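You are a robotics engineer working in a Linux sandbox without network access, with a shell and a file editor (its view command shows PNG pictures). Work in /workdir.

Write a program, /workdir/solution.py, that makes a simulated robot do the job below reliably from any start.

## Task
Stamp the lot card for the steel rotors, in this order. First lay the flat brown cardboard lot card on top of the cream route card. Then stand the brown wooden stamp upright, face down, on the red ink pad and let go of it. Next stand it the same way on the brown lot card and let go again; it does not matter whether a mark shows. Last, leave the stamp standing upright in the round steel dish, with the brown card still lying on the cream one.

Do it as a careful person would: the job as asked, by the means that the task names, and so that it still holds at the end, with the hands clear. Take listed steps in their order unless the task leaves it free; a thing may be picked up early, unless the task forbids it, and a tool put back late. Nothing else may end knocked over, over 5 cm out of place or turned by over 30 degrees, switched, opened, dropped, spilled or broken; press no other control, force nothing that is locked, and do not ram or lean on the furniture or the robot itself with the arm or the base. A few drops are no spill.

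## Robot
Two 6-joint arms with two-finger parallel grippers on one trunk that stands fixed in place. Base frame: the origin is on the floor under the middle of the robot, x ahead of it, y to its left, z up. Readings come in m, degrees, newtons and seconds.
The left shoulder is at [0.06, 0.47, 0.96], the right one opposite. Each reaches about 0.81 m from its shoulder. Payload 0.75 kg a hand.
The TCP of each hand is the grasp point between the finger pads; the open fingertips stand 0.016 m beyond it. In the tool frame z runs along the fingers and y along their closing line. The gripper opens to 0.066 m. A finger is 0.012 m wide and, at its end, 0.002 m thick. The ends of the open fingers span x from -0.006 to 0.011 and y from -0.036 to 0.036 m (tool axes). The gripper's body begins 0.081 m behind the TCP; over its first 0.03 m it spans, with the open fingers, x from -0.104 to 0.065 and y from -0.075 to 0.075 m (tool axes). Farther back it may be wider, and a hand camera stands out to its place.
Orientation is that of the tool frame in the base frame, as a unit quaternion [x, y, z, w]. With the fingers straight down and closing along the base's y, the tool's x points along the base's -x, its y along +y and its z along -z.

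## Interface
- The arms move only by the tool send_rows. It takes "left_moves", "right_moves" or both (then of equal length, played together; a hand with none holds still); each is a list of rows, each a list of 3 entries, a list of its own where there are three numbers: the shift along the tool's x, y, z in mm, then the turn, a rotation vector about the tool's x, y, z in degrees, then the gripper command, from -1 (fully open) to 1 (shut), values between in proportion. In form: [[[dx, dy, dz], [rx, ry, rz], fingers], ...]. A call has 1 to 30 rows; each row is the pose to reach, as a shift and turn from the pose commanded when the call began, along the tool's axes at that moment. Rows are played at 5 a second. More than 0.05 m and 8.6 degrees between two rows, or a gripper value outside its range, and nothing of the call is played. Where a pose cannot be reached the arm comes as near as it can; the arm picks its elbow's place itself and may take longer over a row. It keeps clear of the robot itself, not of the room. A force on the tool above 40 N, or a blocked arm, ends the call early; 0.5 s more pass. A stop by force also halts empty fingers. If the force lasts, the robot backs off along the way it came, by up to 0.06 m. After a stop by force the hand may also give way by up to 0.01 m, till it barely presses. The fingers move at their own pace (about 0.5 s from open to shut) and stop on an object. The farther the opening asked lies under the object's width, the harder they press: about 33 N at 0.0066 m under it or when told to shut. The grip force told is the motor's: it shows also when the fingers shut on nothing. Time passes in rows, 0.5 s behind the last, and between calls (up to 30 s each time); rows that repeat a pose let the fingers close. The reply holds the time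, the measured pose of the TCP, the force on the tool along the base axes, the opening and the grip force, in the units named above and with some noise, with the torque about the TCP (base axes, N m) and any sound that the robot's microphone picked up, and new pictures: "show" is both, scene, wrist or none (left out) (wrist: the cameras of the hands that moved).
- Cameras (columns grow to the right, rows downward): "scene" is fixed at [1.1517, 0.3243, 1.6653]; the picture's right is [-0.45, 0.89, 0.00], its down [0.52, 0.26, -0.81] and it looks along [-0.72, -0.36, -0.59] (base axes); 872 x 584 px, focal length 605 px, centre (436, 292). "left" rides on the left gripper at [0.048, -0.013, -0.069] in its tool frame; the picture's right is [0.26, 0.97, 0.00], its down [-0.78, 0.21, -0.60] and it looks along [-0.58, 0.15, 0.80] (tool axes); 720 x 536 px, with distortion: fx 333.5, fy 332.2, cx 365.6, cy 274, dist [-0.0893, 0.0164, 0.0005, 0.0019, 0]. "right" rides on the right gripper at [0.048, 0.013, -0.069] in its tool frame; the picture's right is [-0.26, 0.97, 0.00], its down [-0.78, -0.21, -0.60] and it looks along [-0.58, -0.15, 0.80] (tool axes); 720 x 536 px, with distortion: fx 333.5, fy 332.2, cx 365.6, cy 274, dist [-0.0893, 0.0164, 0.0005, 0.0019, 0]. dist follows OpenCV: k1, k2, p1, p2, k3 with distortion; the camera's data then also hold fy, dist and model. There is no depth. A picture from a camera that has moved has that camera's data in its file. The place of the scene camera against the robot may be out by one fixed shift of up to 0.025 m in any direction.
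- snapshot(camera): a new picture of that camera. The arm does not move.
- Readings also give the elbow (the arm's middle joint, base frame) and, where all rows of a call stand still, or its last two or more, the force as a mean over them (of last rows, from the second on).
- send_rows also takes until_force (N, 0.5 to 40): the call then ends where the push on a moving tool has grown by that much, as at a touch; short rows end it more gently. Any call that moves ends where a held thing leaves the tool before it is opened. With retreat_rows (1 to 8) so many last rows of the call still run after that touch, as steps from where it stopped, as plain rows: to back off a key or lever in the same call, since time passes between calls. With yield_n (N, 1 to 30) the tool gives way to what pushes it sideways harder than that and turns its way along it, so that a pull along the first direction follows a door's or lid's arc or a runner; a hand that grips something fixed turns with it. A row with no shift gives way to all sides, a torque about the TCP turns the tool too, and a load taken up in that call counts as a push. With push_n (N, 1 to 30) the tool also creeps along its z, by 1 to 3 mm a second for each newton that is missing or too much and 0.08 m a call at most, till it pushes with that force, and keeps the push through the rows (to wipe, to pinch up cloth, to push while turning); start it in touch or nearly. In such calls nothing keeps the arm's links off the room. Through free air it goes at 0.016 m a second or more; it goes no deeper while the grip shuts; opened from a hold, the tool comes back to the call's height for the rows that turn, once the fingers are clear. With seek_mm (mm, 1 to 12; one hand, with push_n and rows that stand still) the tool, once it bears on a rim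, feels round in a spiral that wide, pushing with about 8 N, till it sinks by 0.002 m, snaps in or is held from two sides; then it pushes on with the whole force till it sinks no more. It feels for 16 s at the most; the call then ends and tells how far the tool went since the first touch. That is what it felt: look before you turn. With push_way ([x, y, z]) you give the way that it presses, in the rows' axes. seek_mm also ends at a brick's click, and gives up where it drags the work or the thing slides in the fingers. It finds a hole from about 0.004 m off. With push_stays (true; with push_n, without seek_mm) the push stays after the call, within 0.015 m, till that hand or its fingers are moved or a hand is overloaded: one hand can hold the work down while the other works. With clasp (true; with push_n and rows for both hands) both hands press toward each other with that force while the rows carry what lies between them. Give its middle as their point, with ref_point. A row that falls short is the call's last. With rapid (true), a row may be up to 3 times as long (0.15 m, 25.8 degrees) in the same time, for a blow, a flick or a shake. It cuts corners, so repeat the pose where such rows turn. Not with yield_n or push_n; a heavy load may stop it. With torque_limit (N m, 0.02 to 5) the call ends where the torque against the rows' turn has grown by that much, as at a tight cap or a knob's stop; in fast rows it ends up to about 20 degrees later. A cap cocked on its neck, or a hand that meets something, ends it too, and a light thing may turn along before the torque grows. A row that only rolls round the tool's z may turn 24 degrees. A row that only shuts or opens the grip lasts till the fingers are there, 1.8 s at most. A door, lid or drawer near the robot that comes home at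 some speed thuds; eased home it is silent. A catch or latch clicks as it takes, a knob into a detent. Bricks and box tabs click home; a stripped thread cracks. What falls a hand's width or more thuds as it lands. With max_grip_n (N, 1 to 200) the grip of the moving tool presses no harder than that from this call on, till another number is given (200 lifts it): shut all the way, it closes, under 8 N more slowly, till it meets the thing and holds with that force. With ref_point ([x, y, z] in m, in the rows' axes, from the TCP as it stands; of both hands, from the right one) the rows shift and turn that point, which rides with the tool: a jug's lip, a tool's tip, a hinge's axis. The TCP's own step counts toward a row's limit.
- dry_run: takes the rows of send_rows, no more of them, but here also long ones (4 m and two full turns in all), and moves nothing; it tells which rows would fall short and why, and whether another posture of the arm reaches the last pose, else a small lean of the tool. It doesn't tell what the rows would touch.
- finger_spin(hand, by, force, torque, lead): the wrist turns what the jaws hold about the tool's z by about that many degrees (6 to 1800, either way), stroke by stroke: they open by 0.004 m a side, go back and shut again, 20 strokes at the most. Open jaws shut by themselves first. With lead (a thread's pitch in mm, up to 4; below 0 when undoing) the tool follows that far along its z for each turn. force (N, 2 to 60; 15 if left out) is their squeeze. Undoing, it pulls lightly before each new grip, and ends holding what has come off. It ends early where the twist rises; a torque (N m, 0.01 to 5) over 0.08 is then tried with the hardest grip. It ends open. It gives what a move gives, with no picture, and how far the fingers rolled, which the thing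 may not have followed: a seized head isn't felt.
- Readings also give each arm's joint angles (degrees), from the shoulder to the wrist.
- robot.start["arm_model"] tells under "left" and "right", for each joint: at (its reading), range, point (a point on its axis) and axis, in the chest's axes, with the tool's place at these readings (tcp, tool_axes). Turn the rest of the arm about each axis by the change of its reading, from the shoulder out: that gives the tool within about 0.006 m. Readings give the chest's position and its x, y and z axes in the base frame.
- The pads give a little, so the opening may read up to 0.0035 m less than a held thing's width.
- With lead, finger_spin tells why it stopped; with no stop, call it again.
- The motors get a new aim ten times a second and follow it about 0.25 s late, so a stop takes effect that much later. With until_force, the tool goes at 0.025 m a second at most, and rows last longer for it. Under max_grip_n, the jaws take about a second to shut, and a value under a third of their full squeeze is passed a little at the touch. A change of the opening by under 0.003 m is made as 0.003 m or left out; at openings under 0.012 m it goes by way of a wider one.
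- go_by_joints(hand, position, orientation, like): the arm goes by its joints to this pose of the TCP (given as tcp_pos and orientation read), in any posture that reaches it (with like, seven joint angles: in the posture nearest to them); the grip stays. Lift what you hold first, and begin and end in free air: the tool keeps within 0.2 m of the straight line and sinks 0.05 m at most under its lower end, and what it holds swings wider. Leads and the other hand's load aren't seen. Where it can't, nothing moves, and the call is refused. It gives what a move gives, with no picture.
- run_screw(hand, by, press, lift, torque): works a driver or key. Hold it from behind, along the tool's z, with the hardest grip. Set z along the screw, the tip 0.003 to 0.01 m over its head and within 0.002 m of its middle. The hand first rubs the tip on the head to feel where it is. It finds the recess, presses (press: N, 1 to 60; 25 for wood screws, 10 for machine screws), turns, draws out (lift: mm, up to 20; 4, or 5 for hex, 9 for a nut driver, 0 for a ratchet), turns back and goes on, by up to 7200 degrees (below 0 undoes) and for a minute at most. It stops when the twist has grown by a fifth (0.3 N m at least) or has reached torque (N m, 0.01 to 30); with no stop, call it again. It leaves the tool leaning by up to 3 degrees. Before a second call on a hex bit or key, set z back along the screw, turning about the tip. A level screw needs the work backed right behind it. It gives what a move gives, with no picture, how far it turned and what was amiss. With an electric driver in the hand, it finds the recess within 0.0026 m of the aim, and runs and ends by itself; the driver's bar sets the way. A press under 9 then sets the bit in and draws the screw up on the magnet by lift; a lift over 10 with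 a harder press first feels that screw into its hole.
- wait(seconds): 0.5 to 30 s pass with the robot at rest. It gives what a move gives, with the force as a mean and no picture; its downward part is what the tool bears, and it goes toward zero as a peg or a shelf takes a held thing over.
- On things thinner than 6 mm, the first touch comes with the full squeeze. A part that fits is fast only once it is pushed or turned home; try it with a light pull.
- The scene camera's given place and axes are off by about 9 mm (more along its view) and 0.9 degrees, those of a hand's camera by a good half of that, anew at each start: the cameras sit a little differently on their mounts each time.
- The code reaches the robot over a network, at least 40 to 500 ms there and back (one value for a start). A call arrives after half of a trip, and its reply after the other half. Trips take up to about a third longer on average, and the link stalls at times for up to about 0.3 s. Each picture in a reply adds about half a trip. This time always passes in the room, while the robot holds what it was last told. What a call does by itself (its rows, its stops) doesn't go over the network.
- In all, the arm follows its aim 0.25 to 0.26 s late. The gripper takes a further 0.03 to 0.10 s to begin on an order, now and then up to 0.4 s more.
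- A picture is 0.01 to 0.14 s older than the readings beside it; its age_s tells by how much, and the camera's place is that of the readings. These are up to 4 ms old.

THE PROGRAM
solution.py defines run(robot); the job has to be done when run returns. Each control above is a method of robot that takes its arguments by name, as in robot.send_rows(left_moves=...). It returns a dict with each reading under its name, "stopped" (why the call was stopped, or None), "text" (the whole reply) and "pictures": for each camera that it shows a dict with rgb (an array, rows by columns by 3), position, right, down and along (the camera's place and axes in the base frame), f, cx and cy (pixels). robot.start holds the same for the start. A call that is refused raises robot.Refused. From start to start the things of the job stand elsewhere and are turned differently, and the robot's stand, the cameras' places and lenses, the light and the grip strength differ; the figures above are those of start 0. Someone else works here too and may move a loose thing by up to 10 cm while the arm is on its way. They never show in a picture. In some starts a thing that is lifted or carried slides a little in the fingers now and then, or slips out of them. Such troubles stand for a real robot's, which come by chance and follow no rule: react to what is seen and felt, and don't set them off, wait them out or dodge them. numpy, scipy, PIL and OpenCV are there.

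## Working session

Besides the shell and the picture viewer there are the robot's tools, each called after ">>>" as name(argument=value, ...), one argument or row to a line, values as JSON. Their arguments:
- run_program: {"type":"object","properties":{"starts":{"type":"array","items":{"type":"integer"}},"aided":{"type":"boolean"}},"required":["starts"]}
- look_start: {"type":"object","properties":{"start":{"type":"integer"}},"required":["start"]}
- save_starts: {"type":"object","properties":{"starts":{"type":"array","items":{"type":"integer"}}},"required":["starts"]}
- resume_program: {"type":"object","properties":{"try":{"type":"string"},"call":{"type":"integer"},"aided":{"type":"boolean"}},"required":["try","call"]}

Start 0 reads:
time: 0.0
left_tcp_pos: [0.3006, 0.4698, 1.1681]
left_orientation: [-0.001, 1.0, 0.0, -0.004]
left_ft_force: [0.9, 0.4, 0.3]
left_torque: [0.01, 0.02, 0.01]
left_gripper_width: 0.066
left_finger_force: 0.0
left_joint angles: [0.1, -18.6, 0.0, 88.2, 0.0, 110.8, 0.2]
left_elbow: [0.021, 0.4699, 1.2628]
right_tcp_pos: [0.2119, -0.6925, 1.1649]
right_orientation: [0.001, 1.0, 0.01, -0.008]
right_ft_force: [-0.1, -0.1, -0.4]
right_torque: [0.0, -0.01, 0.05]
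right_gripper_width: 0.066
right_finger_force: 0.0
right_joint angles: [-55.6, -12.8, 0.0, 83.6, -0.1, 110.8, -55.6]
right_elbow: [0.0553, -0.463, 1.2659]
chest position: [-0.0001, 0.0, 0.9599]
chest axes: [[1.0, -0.0002, 0.0], [0.0002, 1.0, 0.0], [0.0, 0.0, 1.0]]
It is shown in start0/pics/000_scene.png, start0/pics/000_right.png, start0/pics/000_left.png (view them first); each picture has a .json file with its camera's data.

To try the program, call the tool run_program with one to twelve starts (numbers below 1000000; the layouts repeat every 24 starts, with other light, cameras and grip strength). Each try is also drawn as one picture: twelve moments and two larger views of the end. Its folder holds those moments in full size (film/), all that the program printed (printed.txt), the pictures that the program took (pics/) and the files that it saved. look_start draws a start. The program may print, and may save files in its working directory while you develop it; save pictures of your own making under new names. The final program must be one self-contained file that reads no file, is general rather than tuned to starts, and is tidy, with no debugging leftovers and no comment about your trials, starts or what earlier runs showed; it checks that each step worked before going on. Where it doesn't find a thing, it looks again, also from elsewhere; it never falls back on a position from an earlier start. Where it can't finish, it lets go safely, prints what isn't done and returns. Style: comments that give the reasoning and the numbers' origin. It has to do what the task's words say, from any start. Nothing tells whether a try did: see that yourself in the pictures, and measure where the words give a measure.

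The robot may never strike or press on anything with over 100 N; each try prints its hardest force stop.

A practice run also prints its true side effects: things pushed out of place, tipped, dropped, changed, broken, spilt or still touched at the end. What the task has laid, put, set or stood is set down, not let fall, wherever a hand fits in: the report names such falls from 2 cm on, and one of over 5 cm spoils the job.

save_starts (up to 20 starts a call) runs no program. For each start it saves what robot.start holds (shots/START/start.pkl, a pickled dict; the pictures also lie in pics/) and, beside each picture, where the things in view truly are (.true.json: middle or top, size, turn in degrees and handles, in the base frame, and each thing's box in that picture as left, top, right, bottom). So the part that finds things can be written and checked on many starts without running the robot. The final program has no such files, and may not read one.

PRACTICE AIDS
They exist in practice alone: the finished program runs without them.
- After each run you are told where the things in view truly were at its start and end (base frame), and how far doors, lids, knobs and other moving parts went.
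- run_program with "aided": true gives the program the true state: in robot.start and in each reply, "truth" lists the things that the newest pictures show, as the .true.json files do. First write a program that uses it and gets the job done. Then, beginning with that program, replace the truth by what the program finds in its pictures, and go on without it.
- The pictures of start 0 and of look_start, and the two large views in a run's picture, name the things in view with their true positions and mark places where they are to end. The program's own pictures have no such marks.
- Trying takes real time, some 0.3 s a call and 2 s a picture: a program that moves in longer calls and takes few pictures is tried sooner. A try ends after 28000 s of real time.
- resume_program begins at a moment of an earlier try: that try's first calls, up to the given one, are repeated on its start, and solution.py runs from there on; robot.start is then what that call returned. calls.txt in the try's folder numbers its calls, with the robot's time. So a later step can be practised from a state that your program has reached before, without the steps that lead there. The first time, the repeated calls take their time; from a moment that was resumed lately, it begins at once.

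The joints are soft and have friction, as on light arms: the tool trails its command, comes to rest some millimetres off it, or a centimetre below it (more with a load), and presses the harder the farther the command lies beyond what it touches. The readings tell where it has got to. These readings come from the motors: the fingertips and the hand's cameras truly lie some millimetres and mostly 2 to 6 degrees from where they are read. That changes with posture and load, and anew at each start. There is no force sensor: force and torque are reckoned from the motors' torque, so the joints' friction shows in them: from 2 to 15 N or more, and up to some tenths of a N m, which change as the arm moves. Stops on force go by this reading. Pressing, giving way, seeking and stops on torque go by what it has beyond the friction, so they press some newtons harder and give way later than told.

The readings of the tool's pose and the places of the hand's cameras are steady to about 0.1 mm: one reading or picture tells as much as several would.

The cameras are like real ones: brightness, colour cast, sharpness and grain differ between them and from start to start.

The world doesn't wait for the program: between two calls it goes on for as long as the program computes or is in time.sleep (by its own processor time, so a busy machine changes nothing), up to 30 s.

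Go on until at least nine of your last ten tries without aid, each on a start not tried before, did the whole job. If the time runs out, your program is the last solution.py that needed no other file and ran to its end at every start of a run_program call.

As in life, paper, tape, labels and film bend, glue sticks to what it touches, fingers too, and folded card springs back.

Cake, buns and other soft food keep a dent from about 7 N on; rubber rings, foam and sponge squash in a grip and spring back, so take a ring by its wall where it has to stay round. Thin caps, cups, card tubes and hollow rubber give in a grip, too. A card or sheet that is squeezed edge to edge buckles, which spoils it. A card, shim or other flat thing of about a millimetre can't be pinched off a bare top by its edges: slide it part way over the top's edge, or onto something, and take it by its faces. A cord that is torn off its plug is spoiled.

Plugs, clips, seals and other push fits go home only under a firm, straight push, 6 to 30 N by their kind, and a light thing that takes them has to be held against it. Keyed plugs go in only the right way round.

```bash
cd /workdir; ls -laR . | head -50; cat start0/pics/*.json; nproc; free -g; python3 -c "import cv2, scipy, numpy; print(cv2.__version__, scipy.__version__, numpy.__version__)"
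```

```text
.:
total 16
drwxr-xr-x  4 agent agent 4096 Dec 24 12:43 .
drwxr-xr-x 22 root  root  4096 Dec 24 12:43 ..
drwxr-xr-x  2 agent agent 4096 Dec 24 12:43 pics
drwxr-xr-x  3 agent agent 4096 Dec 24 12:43 start0

./pics:
total 8
drwxr-xr-x 2 agent agent 4096 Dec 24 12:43 .
drwxr-xr-x 4 agent agent 4096 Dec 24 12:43 ..

./start0:
total 12
drwxr-xr-x 3 agent agent 4096 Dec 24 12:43 .
drwxr-xr-x 4 agent agent 4096 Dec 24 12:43 ..
drwxr-xr-x 2 agent agent 4096 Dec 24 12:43 pics

./start0/pics:
total 1608
drwxr-xr-x 2 agent agent   4096 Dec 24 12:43 .
drwxr-xr-x 3 agent agent   4096 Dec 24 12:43 ..
-rw-r--r-- 1 agent agent    275 Jan  1  1970 000_left.json
-rw-r--r-- 1 agent agent 416118 Jan  1  1970 000_left.png
-rw-r--r-- 1 agent agent    276 Jan  1  1970 000_right.json
-rw-r--r-- 1 agent agent 481810 Jan  1  1970 000_right.png
-rw-r--r-- 1 agent agent    196 Jan  1  1970 000_scene.json
-rw-r--r-- 1 agent agent 723782 Jan  1  1970 000_scene.png
{"position": [0.2535, 0.4566, 1.2381], "right": [-0.2568, 0.9665, 0.002], "down": [0.7797, 0.2059, 0.5913], "along": [0.5711, 0.1534, -0.8065], "f": 333.5, "cx": 365.6, "cy": 274.0, "fy": 332.2, "dist": [-0.0893, 0.0164, 0.0005, 0.0019, 0], "model": "radial", "age_s": 0.078}{"position": [0.1653, -0.6824, 1.2352], "right": [0.2591, 0.9657, 0.0158], "down": [0.7849, -0.2201, 0.5794], "along": [0.563, -0.1376, -0.815], "f": 333.5, "cx": 365.6, "cy": 274.0, "fy": 332.2, "dist": [-0.0893, 0.0164, 0.0005, 0.0019, 0], "model": "radial", "age_s": 0.075}{"position": [1.1517, 0.3243, 1.6653], "right": [-0.4481, 0.894, 0.0], "down": [0.5247, 0.263, -0.8097], "along": [-0.7238, -0.3628, -0.5869], "f": 605.4, "cx": 436.0, "cy": 292.0, "age_s": 0.078}2
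               total        used        free      shared  buff/cache   available
Mem:               3           0           3           0           0           3
Swap:              0           0           0
4.12.0 1.16.1 2.3.5
```

View /workdir/start0/pics/000_scene.png

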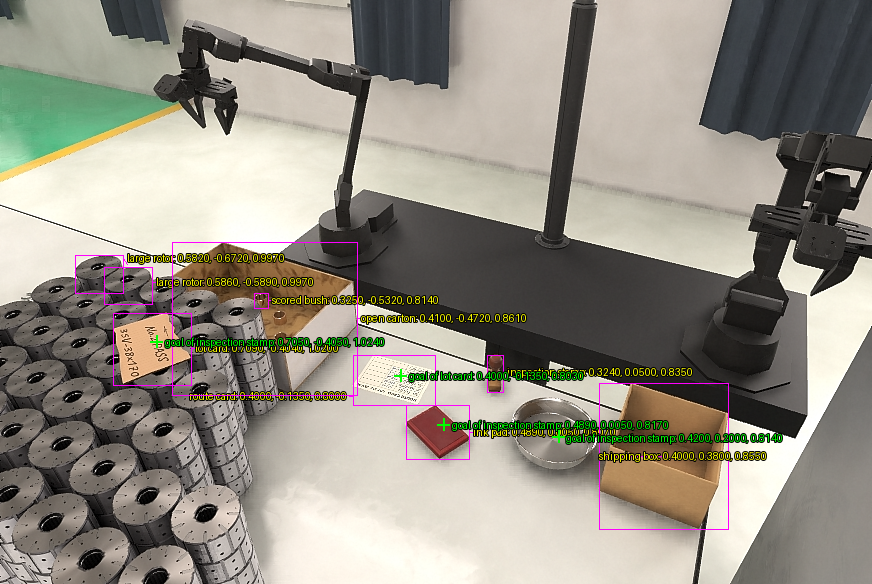

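View /workdir/start0/pics/000_right.png

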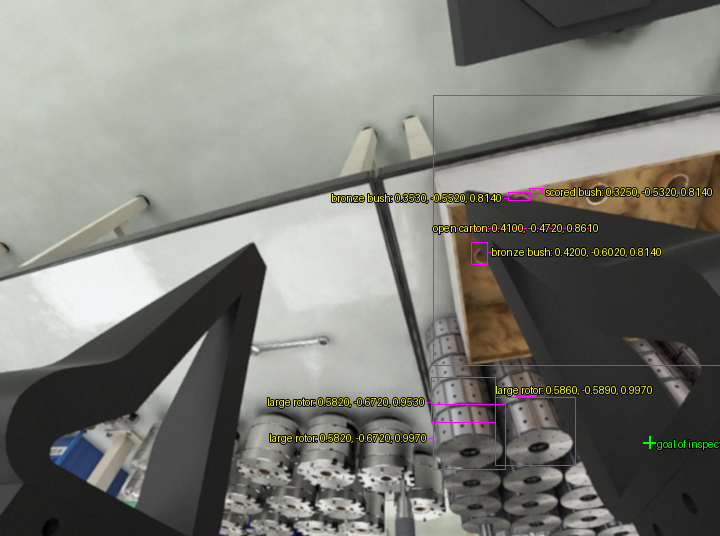

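View /workdir/start0/pics/000_left.png

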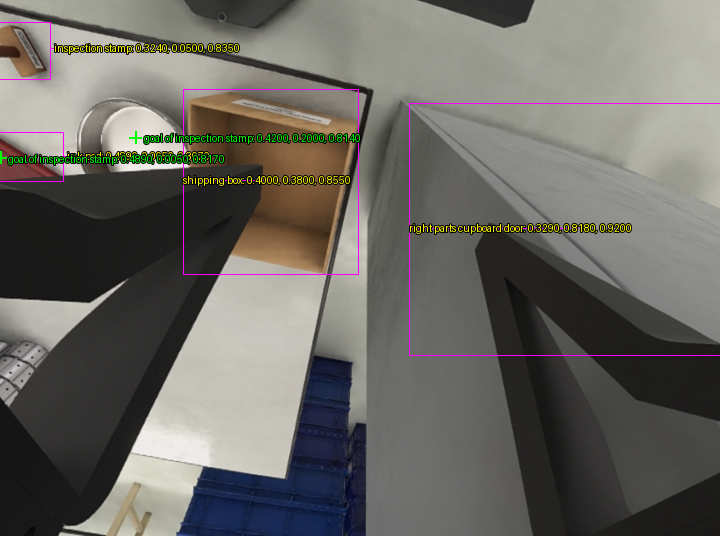

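>>> save_starts(
  starts=[0,1,2,3,4,5,6,7,8,9,10,11,12,13,14,15,16,17,18,19],
)

```text
shots/0: start.pkl, pics/000_scene.true.json, pics/000_right.true.json, pics/000_left.true.json
shots/1: start.pkl, pics/000_scene.true.json, pics/000_right.true.json, pics/000_left.true.json
shots/2: start.pkl, pics/000_scene.true.json, pics/000_right.true.json, pics/000_left.true.json
shots/3: start.pkl, pics/000_scene.true.json, pics/000_right.true.json, pics/000_left.true.json
shots/4: start.pkl, pics/000_scene.true.json, pics/000_right.true.json, pics/000_left.true.json
shots/5: start.pkl, pics/000_scene.true.json, pics/000_right.true.json, pics/000_left.true.json
shots/6: start.pkl, pics/000_scene.true.json, pics/000_right.true.json, pics/000_left.true.json
shots/7: start.pkl, pics/000_scene.true.json, pics/000_right.true.json, pics/000_left.true.json
shots/8: start.pkl, pics/000_scene.true.json, pics/000_right.true.json, pics/000_left.true.json
shots/9: start.pkl, pics/000_scene.true.json, pics/000_right.true.json, pics/000_left.true.json
shots/10: start.pkl, pics/000_scene.true.json, pics/000_right.true.json, pics/000_left.true.json
shots/11: start.pkl, pics/000_scene.true.json, pics/000_right.true.json, pics/000_left.true.json
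shots/12: start.pkl, pics/000_scene.true.json, pics/000_right.true.json, pics/000_left.true.json
shots/13: start.pkl, pics/000_scene.true.json, pics/000_right.true.json, pics/000_left.true.json
shots/14: start.pkl, pics/000_scene.true.json, pics/000_right.true.json, pics/000_left.true.json
shots/15: start.pkl, pics/000_scene.true.json, pics/000_right.true.json, pics/000_left.true.json
shots/16: start.pkl, pics/000_scene.true.json, pics/000_right.true.json, pics/000_left.true.json
shots/17: start.pkl, pics/000_scene.true.json, pics/000_right.true.json, pics/000_left.true.json
shots/18: start.pkl, pics/000_scene.true.json, pics/000_right.true.json, pics/000_left.true.json
shots/19: start.pkl, pics/000_scene.true.json, pics/000_right.true.json, pics/000_left.true.json
```

>>> save_starts(
  starts=[20,21,22,23,24,25,26,27,28,29,30,31,32,33,34,35,36,37,38,39],
)

```text
shots/20: start.pkl, pics/000_scene.true.json, pics/000_right.true.json, pics/000_left.true.json
shots/21: start.pkl, pics/000_scene.true.json, pics/000_right.true.json, pics/000_left.true.json
shots/22: start.pkl, pics/000_scene.true.json, pics/000_right.true.json, pics/000_left.true.json
shots/23: start.pkl, pics/000_scene.true.json, pics/000_right.true.json, pics/000_left.true.json
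shots/24: start.pkl, pics/000_scene.true.json, pics/000_right.true.json, pics/000_left.true.json
shots/25: start.pkl, pics/000_scene.true.json, pics/000_right.true.json, pics/000_left.true.json
shots/26: start.pkl, pics/000_scene.true.json, pics/000_right.true.json, pics/000_left.true.json
shots/27: start.pkl, pics/000_scene.true.json, pics/000_right.true.json, pics/000_left.true.json
shots/28: start.pkl, pics/000_scene.true.json, pics/000_right.true.json, pics/000_left.true.json
shots/29: start.pkl, pics/000_scene.true.json, pics/000_right.true.json, pics/000_left.true.json
shots/30: start.pkl, pics/000_scene.true.json, pics/000_right.true.json, pics/000_left.true.json
shots/31: start.pkl, pics/000_scene.true.json, pics/000_right.true.json, pics/000_left.true.json
shots/32: start.pkl, pics/000_scene.true.json, pics/000_right.true.json, pics/000_left.true.json
shots/33: start.pkl, pics/000_scene.true.json, pics/000_right.true.json, pics/000_left.true.json
shots/34: start.pkl, pics/000_scene.true.json, pics/000_right.true.json, pics/000_left.true.json
shots/35: start.pkl, pics/000_scene.true.json, pics/000_right.true.json, pics/000_left.true.json
shots/36: start.pkl, pics/000_scene.true.json, pics/000_right.true.json, pics/000_left.true.json
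shots/37: start.pkl, pics/000_scene.true.json, pics/000_right.true.json, pics/000_left.true.json
shots/38: start.pkl, pics/000_scene.true.json, pics/000_right.true.json, pics/000_left.true.json
shots/39: start.pkl, pics/000_scene.true.json, pics/000_right.true.json, pics/000_left.true.json
```

```bash
cd /workdir; ls shots/0 shots/0/pics; python3 -c "
import json,pickle
for t in json.load(open('shots/0/pics/000_scene.true.json')) if isinstance(json.load(open('shots/0/pics/000_scene.true.json')),list) else json.load(open('shots/0/pics/000_scene.true.json')).items(): print(t)
s=pickle.load(open('shots/0/start.pkl','rb'))
for k,v in s.items():
    if k=='pictures':
        for c,p in v.items(): print(c,{a:(b if a!='rgb' else b.shape) for a,b in p.items()})
    else: print(k,repr(v))
"
```

```text
shots/0:
pics
start.pkl

shots/0/pics:
000_left.json
000_left.png
000_left.true.json
000_right.json
000_right.png
000_right.true.json
000_scene.json
000_scene.png
000_scene.true.json
('time_s', 0.0)
('things', [{'name': 'lot card', 'centre': [0.709, -0.404, 1.02], 'size': [0.166, 0.155, 0.003], 'yaw': -90.0, 'tilt': 0, 'foot_top_z': [1.018, 1.021], 'box': [113, 313, 191, 385]}, {'name': 'route card', 'centre': [0.4, -0.135, 0.8], 'size': [0.14, 0.1, 0.0], 'yaw': -84.0, 'tilt': 0, 'foot_top_z': [0.8, 0.8], 'box': [353, 355, 435, 405]}, {'name': 'inspection stamp', 'centre': [0.324, 0.05, 0.835], 'size': [0.048, 0.028, 0.07], 'yaw': -155.0, 'tilt': 0, 'foot_top_z': [0.8, 0.87], 'box': [487, 355, 503, 392]}, {'name': 'ink pad', 'centre': [0.489, 0.005, 0.807], 'size': [0.1, 0.07, 0.014], 'yaw': -115.0, 'tilt': 0, 'foot_top_z': [0.8, 0.814], 'box': [406, 405, 469, 459]}, {'name': 'dish', 'top': [0.42, 0.2, 0.814], 'size': [0.094, 0.094], 'yaw': -1.0}, {'name': 'shipping box', 'centre':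 [0.4, 0.38, 0.855], 'size': [0.16, 0.16, 0.11], 'yaw': -90.0, 'tilt': 0, 'foot_top_z': [0.8, 0.91], 'box': [599, 383, 728, 529]}, {'name': 'scored bush', 'centre': [0.325, -0.532, 0.814], 'size': [0.031, 0.031, 0.02], 'yaw': -90.0, 'tilt': 0, 'foot_top_z': [0.804, 0.824], 'box': [254, 293, 268, 308]}, {'name': 'bronze bush', 'centre': [0.353, -0.552, 0.814], 'size': [0.031, 0.031, 0.02], 'yaw': -90.0, 'tilt': 0, 'foot_top_z': [0.804, 0.824]}, {'name': 'large rotor', 'centre': [0.582, -0.672, 0.997], 'size': [0.081, 0.081, 0.044], 'yaw': -85.0, 'tilt': 0, 'foot_top_z': [0.975, 1.018], 'box': [75, 255, 123, 293]}, {'name': 'bronze bush', 'centre': [0.42, -0.602, 0.814], 'size': [0.031, 0.031, 0.02], 'yaw': -90.0, 'tilt': 0, 'foot_top_z': [0.804, 0.824]}, {'name': 'right parts cupboard door', 'centre': [0.329, 0.818, 0.92], 'handles': [[0.28, 0.984, 1.05]], 'moves': 'turns', 'axis': [0.0, 0.0, 1.0], 'pivot': [0.32, 0.606, 0.92], 'now': 0.0, 'shut_open': [0.0, 105.0]}, {'name': 'large rotor', 'centre': [0.586, -0.589, 0.997], 'size': [0.081, 0.081, 0.044], 'yaw': -72.0, 'tilt': 0, 'foot_top_z': [0.975, 1.018], 'box': [104, 267, 152, 304]}, {'name': 'large rotor', 'centre': [0.582, -0.672, 0.953], 'size': [0.081, 0.081, 0.044], 'yaw': -81.0, 'tilt': 0, 'foot_top_z': [0.931, 0.975]}, {'name': 'open carton', 'centre': [0.41, -0.472, 0.861], 'size': [0.36, 0.24, 0.122], 'yaw': -90.0, 'tilt': 0, 'foot_top_z': [0.8, 0.922], 'box': [172, 242, 357, 395]}])
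stopped None
text 'time: 0.0\nleft_tcp_pos: [0.3006, 0.4698, 1.1681]\nleft_orientation: [-0.001, 1.0, 0.0, -0.004]\nleft_ft_force: [0.9, 0.4, 0.3]\nleft_torque: [0.01, 0.02, 0.01]\nleft_gripper_width: 0.066\nleft_finger_force: 0.0\nleft_joint angles: [0.1, -18.6, 0.0, 88.2, 0.0, 110.8, 0.2]\nleft_elbow: [0.021, 0.4699, 1.2628]\nright_tcp_pos: [0.2119, -0.6925, 1.1649]\nright_orientation: [0.001, 1.0, 0.01, -0.008]\nright_ft_force: [-0.1, -0.1, -0.4]\nright_torque: [0.0, -0.01, 0.05]\nright_gripper_width: 0.066\nright_finger_force: 0.0\nright_joint angles: [-55.6, -12.8, 0.0, 83.6, -0.1, 110.8, -55.6]\nright_elbow: [0.0553, -0.463, 1.2659]\nchest position: [-0.0001, 0.0, 0.9599]\nchest axes: [[1.0, -0.0002, 0.0], [0.0002, 1.0, 0.0], [0.0, 0.0, 1.0]]'
time 0.0
left_tcp_pos [0.3006, 0.4698, 1.1681]
left_orientation [-0.001, 1.0, 0.0, -0.004]
left_ft_force [0.9, 0.4, 0.3]
left_torque [0.01, 0.02, 0.01]
left_gripper_width 0.066
left_finger_force 0.0
left_joint angles [0.1, -18.6, 0.0, 88.2, 0.0, 110.8, 0.2]
left_elbow [0.021, 0.4699, 1.2628]
right_tcp_pos [0.2119, -0.6925, 1.1649]
right_orientation [0.001, 1.0, 0.01, -0.008]
right_ft_force [-0.1, -0.1, -0.4]
right_torque [0.0, -0.01, 0.05]
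right_gripper_width 0.066
right_finger_force 0.0
right_joint angles [-55.6, -12.8, 0.0, 83.6, -0.1, 110.8, -55.6]
right_elbow [0.0553, -0.463, 1.2659]
chest position [-0.0001, 0.0, 0.9599]
chest axes [[1.0, -0.0002, 0.0], [0.0002, 1.0, 0.0], [0.0, 0.0, 1.0]]
scene {'position': array([1.1517, 0.3243, 1.6653]), 'right': array([-0.4481,  0.894 ,  0.    ]), 'down': array([ 0.5247,  0.263 , -0.8097]), 'along': array([-0.7238, -0.3628, -0.5869]), 'f': 605.4, 'cx': 436.0, 'cy': 292.0, 'age_s': 0.078, 'rgb': (584, 872, 3)}
right {'position': array([ 0.1653, -0.6824,  1.2352]), 'right': array([0.2591, 0.9657, 0.0158]), 'down': array([ 0.7849, -0.2201,  0.5794]), 'along': array([ 0.563 , -0.1376, -0.815 ]), 'f': 333.5, 'cx': 365.6, 'cy': 274.0, 'fy': 332.2, 'dist': array([-0.0893,  0.0164,  0.0005,  0.0019,  0.    ]), 'model': 'radial', 'age_s': 0.075, 'rgb': (536, 720, 3)}
left {'position': array([0.2535, 0.4566, 1.2381]), 'right': array([-0.2568,  0.9665,  0.002 ]), 'down': array([0.7797, 0.2059, 0.5913]), 'along': array([ 0.5711,  0.1534, -0.8065]), 'f': 333.5, 'cx': 365.6, 'cy': 274.0, 'fy': 332.2, 'dist': array([-0.0893,  0.0164,  0.0005,  0.0019,  0.    ]), 'model': 'radial', 'age_s': 0.078, 'rgb': (536, 720, 3)}
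arm_model {'left': {'at': [0.11, -18.62, 0.0, 88.21, -0.04, 110.82, 0.17], 'range': [[-175.0, 175.0], [-104.0, 70.0], [0.0, 0.0], [2.0, 178.0], [-175.0, 175.0], [-105.0, 126.0], [-175.0, 175.0]], 'point': [[0.06, 0.47, -0.048], [0.06, 0.47, 0.0], [0.06, 0.47, 0.0], [0.0207, 0.4701, 0.3033], [0.2081, 0.4697, 0.373], [0.3019, 0.4696, 0.4079], [0.3011, 0.4696, 0.3032]], 'axis': [[0.0, 0.0, -1.0], [0.0019, 1.0, 0.0], [0.0, 0.0, 0.0], [0.0019, 1.0, 0.0], [-0.9373, 0.0017, -0.3486], [0.0016, 1.0, 0.0006], [0.0073, -0.0007, 1.0]], 'slides': [False, False, False, False, False, False, False], 'tcp': [0.3005, 0.4697, 0.2082], 'tool_axes': [[-1.0, -0.0022, 0.0065], [-0.0022, 1.0, 0.0007], [-0.0065, 0.0007, -1.0]]}, 'right': {'at': [-55.55, -12.82, 0.0, 83.59, -0.14, 110.77, -55.57], 'range': [[-175.0, 175.0], [-104.0, 70.0], [0.0, 0.0], [2.0, 178.0], [-175.0, 175.0], [-105.0, 126.0], [-175.0, 175.0]], 'point': [[0.06, -0.47, -0.0481], [0.06, -0.47, 0.0], [0.06, -0.47, 0.0], [0.0552, -0.463, 0.3057], [0.162, -0.6187, 0.3716], [0.2154, -0.6966, 0.4045], [0.2136, -0.6944, 0.2998]], 'axis': [[0.0, 0.0, 1.0], [0.8247, 0.5656, 0.0], [0.0, 0.0, 0.0], [0.8247, 0.5656, 0.0], [0.5341, -0.7787, 0.3293], [0.8251, 0.565, -0.0022], [-0.017, 0.0209, -0.9996]], 'slides': [False, False, False, False, False, False, False], 'tcp': [0.2121, -0.6924, 0.2049], 'tool_axes': [[-0.9999, 0.0012, 0.0163], [0.0016, 0.9998, 0.0209], [-0.0162, 0.0209, -0.9996]]}}
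```

View /workdir/shots/0/pics/000_scene.png

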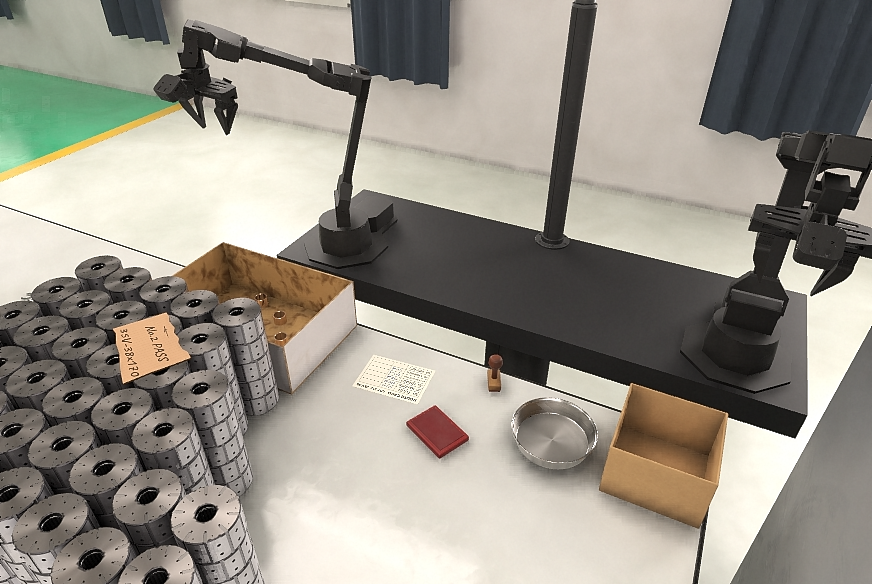

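```bash
cd /workdir; cat > survey.py <<'E'
import json,pickle,numpy as np
for s in range(40):
    T={}
    for c in ['scene','left','right']:
        for t in json.load(open(f'shots/{s}/pics/000_{c}.true.json'))['things']:
            T.setdefault(t['name'],t)
    st=pickle.load(open(f'shots/{s}/start.pkl','rb'))
    def f(n):
        t=T.get(n)
        if not t: return n+' none'
        return f"{n[:5]} {t.get('centre',t.get('top'))} {t['yaw']:.0f}"
    print(s,*[f(n) for n in ['lot card','route card','inspection stamp','ink pad','dish']],sep=' | ')
print()
for s in range(40):
    T={}
    for c in ['scene','left','right']:
        for t in json.load(open(f'shots/{s}/pics/000_{c}.true.json'))['things']:
            T.setdefault(t['name'],t)
    st=pickle.load(open(f'shots/{s}/start.pkl','rb'))
    p=st['pictures']['scene']
    print(s,[T[n]['size'] for n in ['lot card','route card','inspection stamp','ink pad','dish'] if n in T],p['position'],p['f'],st['left_tcp_pos'],st['right_tcp_pos'],st['chest position'])
E
python3 survey.py
python3 - <<'E'
import cv2,numpy as np
for k in range(2):
    ims=[cv2.resize(cv2.imread(f'/workdir/shots/{s}/pics/000_scene.png'),(654,438),interpolation=cv2.INTER_AREA) for s in range(k*12,k*12+12)]
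    for i,im in enumerate(ims): cv2.putText(im,str(k*12+i),(10,30),0,1,(0,0,255),2)
    cv2.imwrite(f'/workdir/pics/m{k}.png',np.vstack([np.hstack(ims[i*3:i*3+3]) for i in range(4)]))
E
```

```text
0 | lot c [0.709, -0.404, 1.02] -90 | route [0.4, -0.135, 0.8] -84 | inspe [0.324, 0.05, 0.835] -155 | ink p [0.489, 0.005, 0.807] -115 | dish [0.42, 0.2, 0.814] -1
1 | lot c [0.659, -0.254, 1.02] -90 | route [0.35, 0.015, 0.8] -84 | inspe [0.336, 0.171, 0.835] -35 | ink p [0.481, 0.051, 0.807] -55 | dish [0.446, 0.312, 0.814] -15
2 | lot c [0.659, -0.254, 1.02] -90 | route [0.35, 0.015, 0.8] -84 | inspe [0.349, 0.129, 0.835] -98 | ink p [0.462, 0.069, 0.807] 102 | dish [0.352, 0.325, 0.814] -22
3 | lot c [0.659, -0.354, 1.02] -90 | route [0.35, -0.085, 0.8] -84 | inspe [0.31, 0.075, 0.835] -64 | ink p [0.483, 0.027, 0.807] 133 | dish [0.41, 0.259, 0.814] -4
4 | lot c [0.709, -0.404, 1.02] -90 | route [0.4, -0.135, 0.8] -84 | inspe [0.34, 0.07, 0.835] 130 | ink p [0.498, -0.02, 0.807] -95 | dish [0.444, 0.201, 0.814] 10
5 | lot c [0.709, -0.404, 1.02] -90 | route [0.4, -0.135, 0.8] -84 | inspe [0.309, 0.02, 0.835] 89 | ink p [0.427, 0.021, 0.807] -158 | dish [0.501, 0.16, 0.814] -90
6 | lot c [0.659, -0.354, 1.02] -90 | route [0.35, -0.085, 0.8] -84 | inspe [0.3, 0.021, 0.835] -64 | ink p [0.492, 0.014, 0.807] 120 | dish [0.411, 0.226, 0.814] -106
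7 | lot c [0.659, -0.354, 1.02] -90 | route [0.35, -0.085, 0.8] -84 | inspe [0.339, 0.074, 0.835] 31 | ink p [0.497, 0.065, 0.807] -167 | dish [0.386, 0.234, 0.814] 62
8 | lot c [0.659, -0.254, 1.02] -90 | route [0.35, 0.015, 0.8] -84 | inspe [0.41, 0.132, 0.835] -173 | ink p [0.492, 0.106, 0.807] -82 | dish [0.397, 0.3, 0.814] -126
9 | lot c [0.659, -0.254, 1.02] -90 | route [0.35, 0.015, 0.8] -84 | inspe [0.299, 0.136, 0.835] 105 | ink p [0.396, 0.14, 0.807] -11 | dish [0.431, 0.309, 0.814] 46
10 | lot c [0.659, -0.354, 1.02] -90 | route [0.35, -0.085, 0.8] -84 | inspe [0.352, 0.063, 0.835] 135 | ink p [0.495, 0.023, 0.807] -170 | dish [0.415, 0.241, 0.814] -83
11 | lot c [0.659, -0.304, 1.02] -90 | route [0.35, -0.035, 0.8] -84 | inspe [0.3, 0.122, 0.835] -113 | ink p [0.417, 0.1, 0.807] -87 | dish [0.391, 0.259, 0.814] -81
12 | lot c [0.659, -0.404, 1.02] -90 | route [0.35, -0.135, 0.8] -84 | inspe [0.285, 0.04, 0.835] 3 | ink p [0.406, 0.006, 0.807] 56 | dish [0.397, 0.188, 0.814] -103
13 | lot c [0.659, -0.254, 1.02] -90 | route [0.35, 0.015, 0.8] -84 | inspe [0.26, 0.159, 0.835] -129 | ink p [0.409, 0.169, 0.807] 179 | dish [0.34, 0.306, 0.814] 1
14 | lot c [0.709, -0.454, 1.02] -90 | route [0.4, -0.185, 0.8] -84 | inspe [0.407, -0.046, 0.835] 64 | ink p [0.52, 0.06, 0.807] -55 | dish [0.357, 0.151, 0.814] -2
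15 | lot c [0.659, -0.254, 1.02] -90 | route [0.35, 0.015, 0.8] -84 | inspe [0.255, 0.184, 0.835] -110 | ink p [0.49, 0.063, 0.807] -7 | dish [0.386, 0.338, 0.814] -177
16 | lot c [0.709, -0.454, 1.02] -90 | route [0.4, -0.185, 0.8] -84 | inspe [0.383, -0.023, 0.835] 14 | ink p [0.493, -0.066, 0.807] -9 | dish [0.523, 0.125, 0.814] -89
17 | lot c [0.709, -0.404, 1.02] -90 | route [0.4, -0.135, 0.8] -84 | inspe [0.336, 0.06, 0.835] 132 | ink p [0.522, -0.009, 0.807] 41 | dish [0.363, 0.191, 0.814] 11
18 | lot c [0.659, -0.354, 1.02] -90 | route [0.35, -0.085, 0.8] -84 | inspe [0.321, 0.066, 0.835] -91 | ink p [0.477, 0.022, 0.807] -5 | dish [0.402, 0.239, 0.814] -161
19 | lot c [0.659, -0.454, 1.02] -90 | route [0.35, -0.185, 0.8] -84 | inspe [0.355, -0.083, 0.835] 34 | ink p [0.471, -0.079, 0.807] -10 | dish [0.381, 0.132, 0.814] -36
20 | lot c [0.659, -0.304, 1.02] -90 | route [0.35, -0.035, 0.8] -84 | inspe [0.34, 0.065, 0.835] -27 | ink p [0.47, 0.031, 0.807] -60 | dish [0.386, 0.258, 0.814] -178
21 | lot c [0.659, -0.404, 1.02] -90 | route [0.35, -0.135, 0.8] -84 | inspe [0.335, -0.023, 0.835] -28 | ink p [0.444, 0.004, 0.807] 43 | dish [0.386, 0.174, 0.814] -155
22 | lot c [0.659, -0.354, 1.02] -90 | route [0.35, -0.085, 0.8] -84 | inspe [0.277, 0.104, 0.835] 104 | ink p [0.477, 0.031, 0.807] 71 | dish [0.458, 0.241, 0.814] 174
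23 | lot c [0.659, -0.404, 1.02] -90 | route [0.35, -0.135, 0.8] -84 | inspe [0.281, 0.007, 0.835] 113 | ink p [0.477, -0.042, 0.807] 7 | dish [0.472, 0.124, 0.814] 17
24 | lot c [0.709, -0.404, 1.02] -90 | route [0.4, -0.135, 0.8] -84 | inspe [0.324, 0.05, 0.835] -155 | ink p [0.489, 0.005, 0.807] -115 | dish [0.42, 0.2, 0.814] -1
25 | lot c [0.659, -0.254, 1.02] -90 | route [0.35, 0.015, 0.8] -84 | inspe [0.336, 0.171, 0.835] -35 | ink p [0.481, 0.051, 0.807] -55 | dish [0.446, 0.312, 0.814] -15
26 | lot c [0.659, -0.254, 1.02] -90 | route [0.35, 0.015, 0.8] -84 | inspe [0.349, 0.129, 0.835] -98 | ink p [0.462, 0.069, 0.807] 102 | dish [0.352, 0.325, 0.814] -22
27 | lot c [0.659, -0.354, 1.02] -90 | route [0.35, -0.085, 0.8] -84 | inspe [0.31, 0.075, 0.835] -64 | ink p [0.483, 0.027, 0.807] 133 | dish [0.41, 0.259, 0.814] -4
28 | lot c [0.709, -0.404, 1.02] -90 | route [0.4, -0.135, 0.8] -84 | inspe [0.34, 0.07, 0.835] 130 | ink p [0.498, -0.02, 0.807] -95 | dish [0.444, 0.201, 0.814] 10
29 | lot c [0.709, -0.404, 1.02] -90 | route [0.4, -0.135, 0.8] -84 | inspe [0.309, 0.02, 0.835] 89 | ink p [0.427, 0.021, 0.807] -158 | dish [0.501, 0.16, 0.814] -90
30 | lot c [0.659, -0.354, 1.02] -90 | route [0.35, -0.085, 0.8] -84 | inspe [0.3, 0.021, 0.835] -64 | ink p [0.492, 0.014, 0.807] 120 | dish [0.411, 0.226, 0.814] -106
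31 | lot c [0.659, -0.354, 1.02] -90 | route [0.35, -0.085, 0.8] -84 | inspe [0.339, 0.074, 0.835] 31 | ink p [0.497, 0.065, 0.807] -167 | dish [0.386, 0.234, 0.814] 62
32 | lot c [0.659, -0.254, 1.02] -90 | route [0.35, 0.015, 0.8] -84 | inspe [0.41, 0.132, 0.835] -173 | ink p [0.492, 0.106, 0.807] -82 | dish [0.397, 0.3, 0.814] -126
33 | lot c [0.659, -0.254, 1.02] -90 | route [0.35, 0.015, 0.8] -84 | inspe [0.299, 0.136, 0.835] 105 | ink p [0.396, 0.14, 0.807] -11 | dish [0.431, 0.309, 0.814] 46
34 | lot c [0.659, -0.354, 1.02] -90 | route [0.35, -0.085, 0.8] -84 | inspe [0.352, 0.063, 0.835] 135 | ink p [0.495, 0.023, 0.807] -170 | dish [0.415, 0.241, 0.814] -83
35 | lot c [0.659, -0.304, 1.02] -90 | route [0.35, -0.035, 0.8] -84 | inspe [0.3, 0.122, 0.835] -113 | ink p [0.417, 0.1, 0.807] -87 | dish [0.391, 0.259, 0.814] -81
36 | lot c [0.659, -0.404, 1.02] -90 | route [0.35, -0.135, 0.8] -84 | inspe [0.285, 0.04, 0.835] 3 | ink p [0.406, 0.006, 0.807] 56 | dish [0.397, 0.188, 0.814] -103
37 | lot c [0.659, -0.254, 1.02] -90 | route [0.35, 0.015, 0.8] -84 | inspe [0.26, 0.159, 0.835] -129 | ink p [0.409, 0.169, 0.807] 179 | dish [0.34, 0.306, 0.814] 1
38 | lot c [0.709, -0.454, 1.02] -90 | route [0.4, -0.185, 0.8] -84 | inspe [0.407, -0.046, 0.835] 64 | ink p [0.52, 0.06, 0.807] -55 | dish [0.357, 0.151, 0.814] -2
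39 | lot c [0.659, -0.254, 1.02] -90 | route [0.35, 0.015, 0.8] -84 | inspe [0.255, 0.184, 0.835] -110 | ink p [0.49, 0.063, 0.807] -7 | dish [0.386, 0.338, 0.814] -177

0 [[0.166, 0.155, 0.003], [0.14, 0.1, 0.0], [0.048, 0.028, 0.07], [0.1, 0.07, 0.014], [0.094, 0.094]] [1.1517 0.3243 1.6653] 605.4 [0.3006, 0.4698, 1.1681] [0.2119, -0.6925, 1.1649] [-0.0001, 0.0, 0.9599]
1 [[0.166, 0.155, 0.003], [0.14, 0.1, 0.0], [0.048, 0.028, 0.07], [0.1, 0.07, 0.014], [0.094, 0.094]] [ 1.1029 -0.1112  1.7097] 711.1 [0.2664, 0.1148, 1.1729] [0.2606, -0.6503, 1.1649] [0.0001, -0.0001, 0.9599]
2 [[0.166, 0.155, 0.003], [0.14, 0.1, 0.0], [0.048, 0.028, 0.07], [0.1, 0.07, 0.014], [0.094, 0.094]] [-0.0237 -0.6212  1.7827] 650.8 [0.2554, 0.1374, 1.1723] [0.2589, -0.6517, 1.1647] [0.0001, -0.0001, 0.96]
3 [[0.166, 0.155, 0.003], [0.14, 0.1, 0.0], [0.048, 0.028, 0.07], [0.1, 0.07, 0.014], [0.094, 0.094]] [ 1.0137 -0.5273  1.7332] 646.0 [0.3006, 0.4706, 1.169] [0.2281, -0.6811, 1.1649] [0.0, -0.0001, 0.96]
4 [[0.166, 0.155, 0.003], [0.14, 0.1, 0.0], [0.048, 0.028, 0.07], [0.1, 0.07, 0.014], [0.094, 0.094]] [1.2376 0.2972 1.5832] 608.0 [0.3007, 0.4699, 1.1711] [0.2128, -0.6917, 1.1672] [-0.0, -0.0001, 0.9601]
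5 [[0.166, 0.155, 0.003], [0.14, 0.1, 0.0], [0.048, 0.028, 0.07], [0.1, 0.07, 0.014], [0.094, 0.094]] [-0.4259 -0.6543  1.9985] 802.3 [0.3008, 0.4702, 1.1714] [0.2083, -0.6951, 1.1681] [-0.0002, -0.0001, 0.9601]
6 [[0.166, 0.155, 0.003], [0.14, 0.1, 0.0], [0.048, 0.028, 0.07], [0.1, 0.07, 0.014], [0.094, 0.094]] [ 1.145  -0.4701  1.6381] 651.5 [0.3004, 0.4704, 1.1697] [0.2213, -0.6865, 1.1661] [-0.0001, -0.0002, 0.9599]
7 [[0.166, 0.155, 0.003], [0.14, 0.1, 0.0], [0.048, 0.028, 0.07], [0.1, 0.07, 0.014], [0.094, 0.094]] [0.7899 0.4835 1.793 ] 653.1 [0.3007, 0.47, 1.17] [0.229, -0.68, 1.1668] [0.0001, 0.0001, 0.9598]
8 [[0.166, 0.155, 0.003], [0.14, 0.1, 0.0], [0.048, 0.028, 0.07], [0.1, 0.07, 0.014], [0.094, 0.094]] [1.0031 0.1702 1.7465] 802.3 [0.2615, 0.1268, 1.1722] [0.2598, -0.6504, 1.1637] [0.0003, 0.0001, 0.96]
9 [[0.166, 0.155, 0.003], [0.14, 0.1, 0.0], [0.048, 0.028, 0.07], [0.1, 0.07, 0.014], [0.094, 0.094]] [1.0344 0.3714 1.557 ] 711.3 [0.2539, 0.1414, 1.1724] [0.2637, -0.6468, 1.166] [0.0, -0.0, 0.9602]
10 [[0.166, 0.155, 0.003], [0.14, 0.1, 0.0], [0.048, 0.028, 0.07], [0.1, 0.07, 0.014], [0.094, 0.094]] [0.9855 0.2556 1.8196] 640.4 [0.3008, 0.4698, 1.1719] [0.2271, -0.6825, 1.1677] [-0.0, 0.0, 0.9599]
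11 [[0.166, 0.155, 0.003], [0.14, 0.1, 0.0], [0.048, 0.028, 0.07], [0.1, 0.07, 0.014], [0.094, 0.094]] [1.0091 0.3594 1.5252] 714.0 [0.2662, 0.1161, 1.1728] [0.2466, -0.6644, 1.165] [-0.0002, 0.0001, 0.9601]
12 [[0.166, 0.155, 0.003], [0.14, 0.1, 0.0], [0.048, 0.028, 0.07], [0.1, 0.07, 0.014], [0.094, 0.094]] [0.2074 0.5185 1.8435] 587.4 [0.3008, 0.4698, 1.1696] [0.2053, -0.6971, 1.1663] [0.0001, -0.0001, 0.96]
13 [[0.166, 0.155, 0.003], [0.14, 0.1, 0.0], [0.048, 0.028, 0.07], [0.1, 0.07, 0.014], [0.094, 0.094]] [ 0.8479 -0.526   1.6207] 594.8 [0.2695, 0.1089, 1.1716] [0.3005, -0.4707, 1.1579] [0.0, 0.0, 0.9602]
14 [[0.166, 0.155, 0.003], [0.14, 0.1, 0.0], [0.048, 0.028, 0.07], [0.1, 0.07, 0.014], [0.094, 0.094]] [-0.0363 -0.5548  1.8534] 663.2 [0.2937, 0.4112, 1.172] [0.1971, -0.7029, 1.1684] [-0.0004, 0.0002, 0.9599]
15 [[0.166, 0.155, 0.003], [0.14, 0.1, 0.0], [0.048, 0.028, 0.07], [0.1, 0.07, 0.014], [0.094, 0.094]] [ 0.9256 -0.2763  1.8235] 646.3 [0.2675, 0.1136, 1.1723] [0.2635, -0.6472, 1.164] [-0.0, -0.0, 0.9601]
16 [[0.166, 0.155, 0.003], [0.14, 0.1, 0.0], [0.048, 0.028, 0.07], [0.1, 0.07, 0.014], [0.094, 0.094]] [0.9616 0.477  1.718 ] 648.6 [0.2935, 0.4113, 1.1692] [0.1898, -0.7058, 1.1655] [0.0002, 0.0, 0.9601]
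17 [[0.166, 0.155, 0.003], [0.14, 0.1, 0.0], [0.048, 0.028, 0.07], [0.1, 0.07, 0.014], [0.094, 0.094]] [ 1.0855 -0.6288  1.6767] 653.1 [0.3009, 0.4704, 1.1702] [0.211, -0.6926, 1.1667] [-0.0, -0.0001, 0.96]
18 [[0.166, 0.155, 0.003], [0.14, 0.1, 0.0], [0.048, 0.028, 0.07], [0.1, 0.07, 0.014], [0.094, 0.094]] [-0.1284 -0.6262  1.7002] 715.7 [0.2746, 0.0944, 1.1715] [0.225, -0.6829, 1.1642] [-0.0, 0.0002, 0.9601]
19 [[0.166, 0.155, 0.003], [0.14, 0.1, 0.0], [0.048, 0.028, 0.07], [0.1, 0.07, 0.014], [0.094, 0.094]] [1.123  0.4209 1.5564] 632.1 [0.2932, 0.4111, 1.1702] [0.1766, -0.7118, 1.1682] [0.0001, -0.0001, 0.9601]
20 [[0.166, 0.155, 0.003], [0.14, 0.1, 0.0], [0.048, 0.028, 0.07], [0.1, 0.07, 0.014], [0.094, 0.094]] [ 0.8319 -0.5608  1.8572] 575.7 [0.3005, 0.4698, 1.1683] [0.2381, -0.6722, 1.1653] [-0.0, -0.0001, 0.9602]
21 [[0.166, 0.155, 0.003], [0.14, 0.1, 0.0], [0.048, 0.028, 0.07], [0.1, 0.07, 0.014], [0.094, 0.094]] [0.9299 0.3371 1.8265] 628.1 [0.3006, 0.4702, 1.1685] [0.2011, -0.6997, 1.1654] [0.0002, -0.0001, 0.9599]
22 [[0.166, 0.155, 0.003], [0.14, 0.1, 0.0], [0.048, 0.028, 0.07], [0.1, 0.07, 0.014], [0.094, 0.094]] [-0.1335 -0.6131  1.7556] 801.9 [0.3012, 0.4696, 1.1724] [0.2293, -0.6797, 1.1696] [-0.0, -0.0001, 0.9599]
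23 [[0.166, 0.155, 0.003], [0.14, 0.1, 0.0], [0.048, 0.028, 0.07], [0.1, 0.07, 0.014], [0.094, 0.094]] [0.1278 0.4353 1.8844] 655.9 [0.3006, 0.4699, 1.1708] [0.1973, -0.7012, 1.167] [0.0001, 0.0001, 0.9598]
24 [[0.166, 0.155, 0.003], [0.14, 0.1, 0.0], [0.048, 0.028, 0.07], [0.1, 0.07, 0.014], [0.094, 0.094]] [ 1.2453 -0.0658  1.7007] 679.2 [0.3006, 0.4697, 1.1683] [0.2119, -0.6922, 1.165] [-0.0, 0.0001, 0.9601]
25 [[0.166, 0.155, 0.003], [0.14, 0.1, 0.0], [0.048, 0.028, 0.07], [0.1, 0.07, 0.014], [0.094, 0.094]] [ 1.0181 -0.4547  1.7176] 676.1 [0.2671, 0.1128, 1.1721] [0.2605, -0.6504, 1.164] [-0.0002, 0.0002, 0.96]
26 [[0.166, 0.155, 0.003], [0.14, 0.1, 0.0], [0.048, 0.028, 0.07], [0.1, 0.07, 0.014], [0.094, 0.094]] [ 1.0476 -0.5027  1.7118] 728.6 [0.2694, 0.1074, 1.1723] [0.259, -0.652, 1.1641] [0.0001, -0.0001, 0.9601]
27 [[0.166, 0.155, 0.003], [0.14, 0.1, 0.0], [0.048, 0.028, 0.07], [0.1, 0.07, 0.014], [0.094, 0.094]] [ 0.2653 -0.6985  1.8555] 802.3 [0.3007, 0.4704, 1.1693] [0.2279, -0.6812, 1.1654] [-0.0002, -0.0, 0.9601]
28 [[0.166, 0.155, 0.003], [0.14, 0.1, 0.0], [0.048, 0.028, 0.07], [0.1, 0.07, 0.014], [0.094, 0.094]] [0.9037 0.5506 1.7071] 647.0 [0.3007, 0.4699, 1.1707] [0.2129, -0.6919, 1.167] [-0.0, 0.0001, 0.9599]
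29 [[0.166, 0.155, 0.003], [0.14, 0.1, 0.0], [0.048, 0.028, 0.07], [0.1, 0.07, 0.014], [0.094, 0.094]] [0.8815 0.5145 1.7343] 671.1 [0.3008, 0.4702, 1.1709] [0.2082, -0.6952, 1.1674] [0.0002, 0.0001, 0.96]
30 [[0.166, 0.155, 0.003], [0.14, 0.1, 0.0], [0.048, 0.028, 0.07], [0.1, 0.07, 0.014], [0.094, 0.094]] [ 1.1748 -0.432   1.6217] 652.2 [0.3005, 0.4703, 1.1695] [0.2213, -0.6865, 1.1659] [0.0001, 0.0001, 0.9599]
31 [[0.166, 0.155, 0.003], [0.14, 0.1, 0.0], [0.048, 0.028, 0.07], [0.1, 0.07, 0.014], [0.094, 0.094]] [0.2461 0.4695 1.8746] 541.7 [0.3006, 0.4698, 1.1701] [0.2289, -0.6799, 1.1666] [0.0001, -0.0, 0.96]
32 [[0.166, 0.155, 0.003], [0.14, 0.1, 0.0], [0.048, 0.028, 0.07], [0.1, 0.07, 0.014], [0.094, 0.094]] [0.9947 0.6785 1.8975] 802.3 [0.2677, 0.1127, 1.1722] [0.2601, -0.6506, 1.1638] [-0.0001, -0.0, 0.9599]
33 [[0.166, 0.155, 0.003], [0.14, 0.1, 0.0], [0.048, 0.028, 0.07], [0.1, 0.07, 0.014], [0.094, 0.094]] [0.3247 0.483  1.747 ] 502.9 [0.2673, 0.1147, 1.172] [0.3005, -0.4705, 1.1583] [0.0001, -0.0001, 0.9601]
34 [[0.166, 0.155, 0.003], [0.14, 0.1, 0.0], [0.048, 0.028, 0.07], [0.1, 0.07, 0.014], [0.094, 0.094]] [ 1.2407 -0.3239  1.5104] 752.0 [0.2781, 0.0864, 1.1709] [0.2272, -0.6832, 1.1916] [0.0, -0.0001, 0.9599]
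35 [[0.166, 0.155, 0.003], [0.14, 0.1, 0.0], [0.048, 0.028, 0.07], [0.1, 0.07, 0.014], [0.094, 0.094]] [ 0.9914 -0.3129  1.7631] 693.9 [0.2672, 0.1131, 1.1725] [0.2469, -0.6643, 1.1641] [-0.0, -0.0001, 0.9598]
36 [[0.166, 0.155, 0.003], [0.14, 0.1, 0.0], [0.048, 0.028, 0.07], [0.1, 0.07, 0.014], [0.094, 0.094]] [ 1.1541 -0.2712  1.7229] 629.2 [0.3006, 0.4698, 1.1689] [0.2054, -0.6969, 1.1654] [0.0001, 0.0, 0.9601]
37 [[0.166, 0.155, 0.003], [0.14, 0.1, 0.0], [0.048, 0.028, 0.07], [0.1, 0.07, 0.014], [0.094, 0.094]] [ 0.9652 -0.4458  1.7337] 691.5 [0.2629, 0.1228, 1.1719] [0.2667, -0.6427, 1.1656] [0.0001, 0.0, 0.96]
38 [[0.166, 0.155, 0.003], [0.14, 0.1, 0.0], [0.048, 0.028, 0.07], [0.1, 0.07, 0.014], [0.094, 0.094]] [1.2958 0.1413 1.5587] 628.2 [0.2936, 0.4112, 1.1723] [0.1969, -0.7026, 1.1685] [0.0001, -0.0001, 0.96]
39 [[0.166, 0.155, 0.003], [0.14, 0.1, 0.0], [0.048, 0.028, 0.07], [0.1, 0.07, 0.014], [0.094, 0.094]] [0.8207 0.3647 1.6958] 669.7 [0.2728, 0.1006, 1.1722] [0.301, -0.4703, 1.1581] [-0.0001, 0.0001, 0.9601]
```

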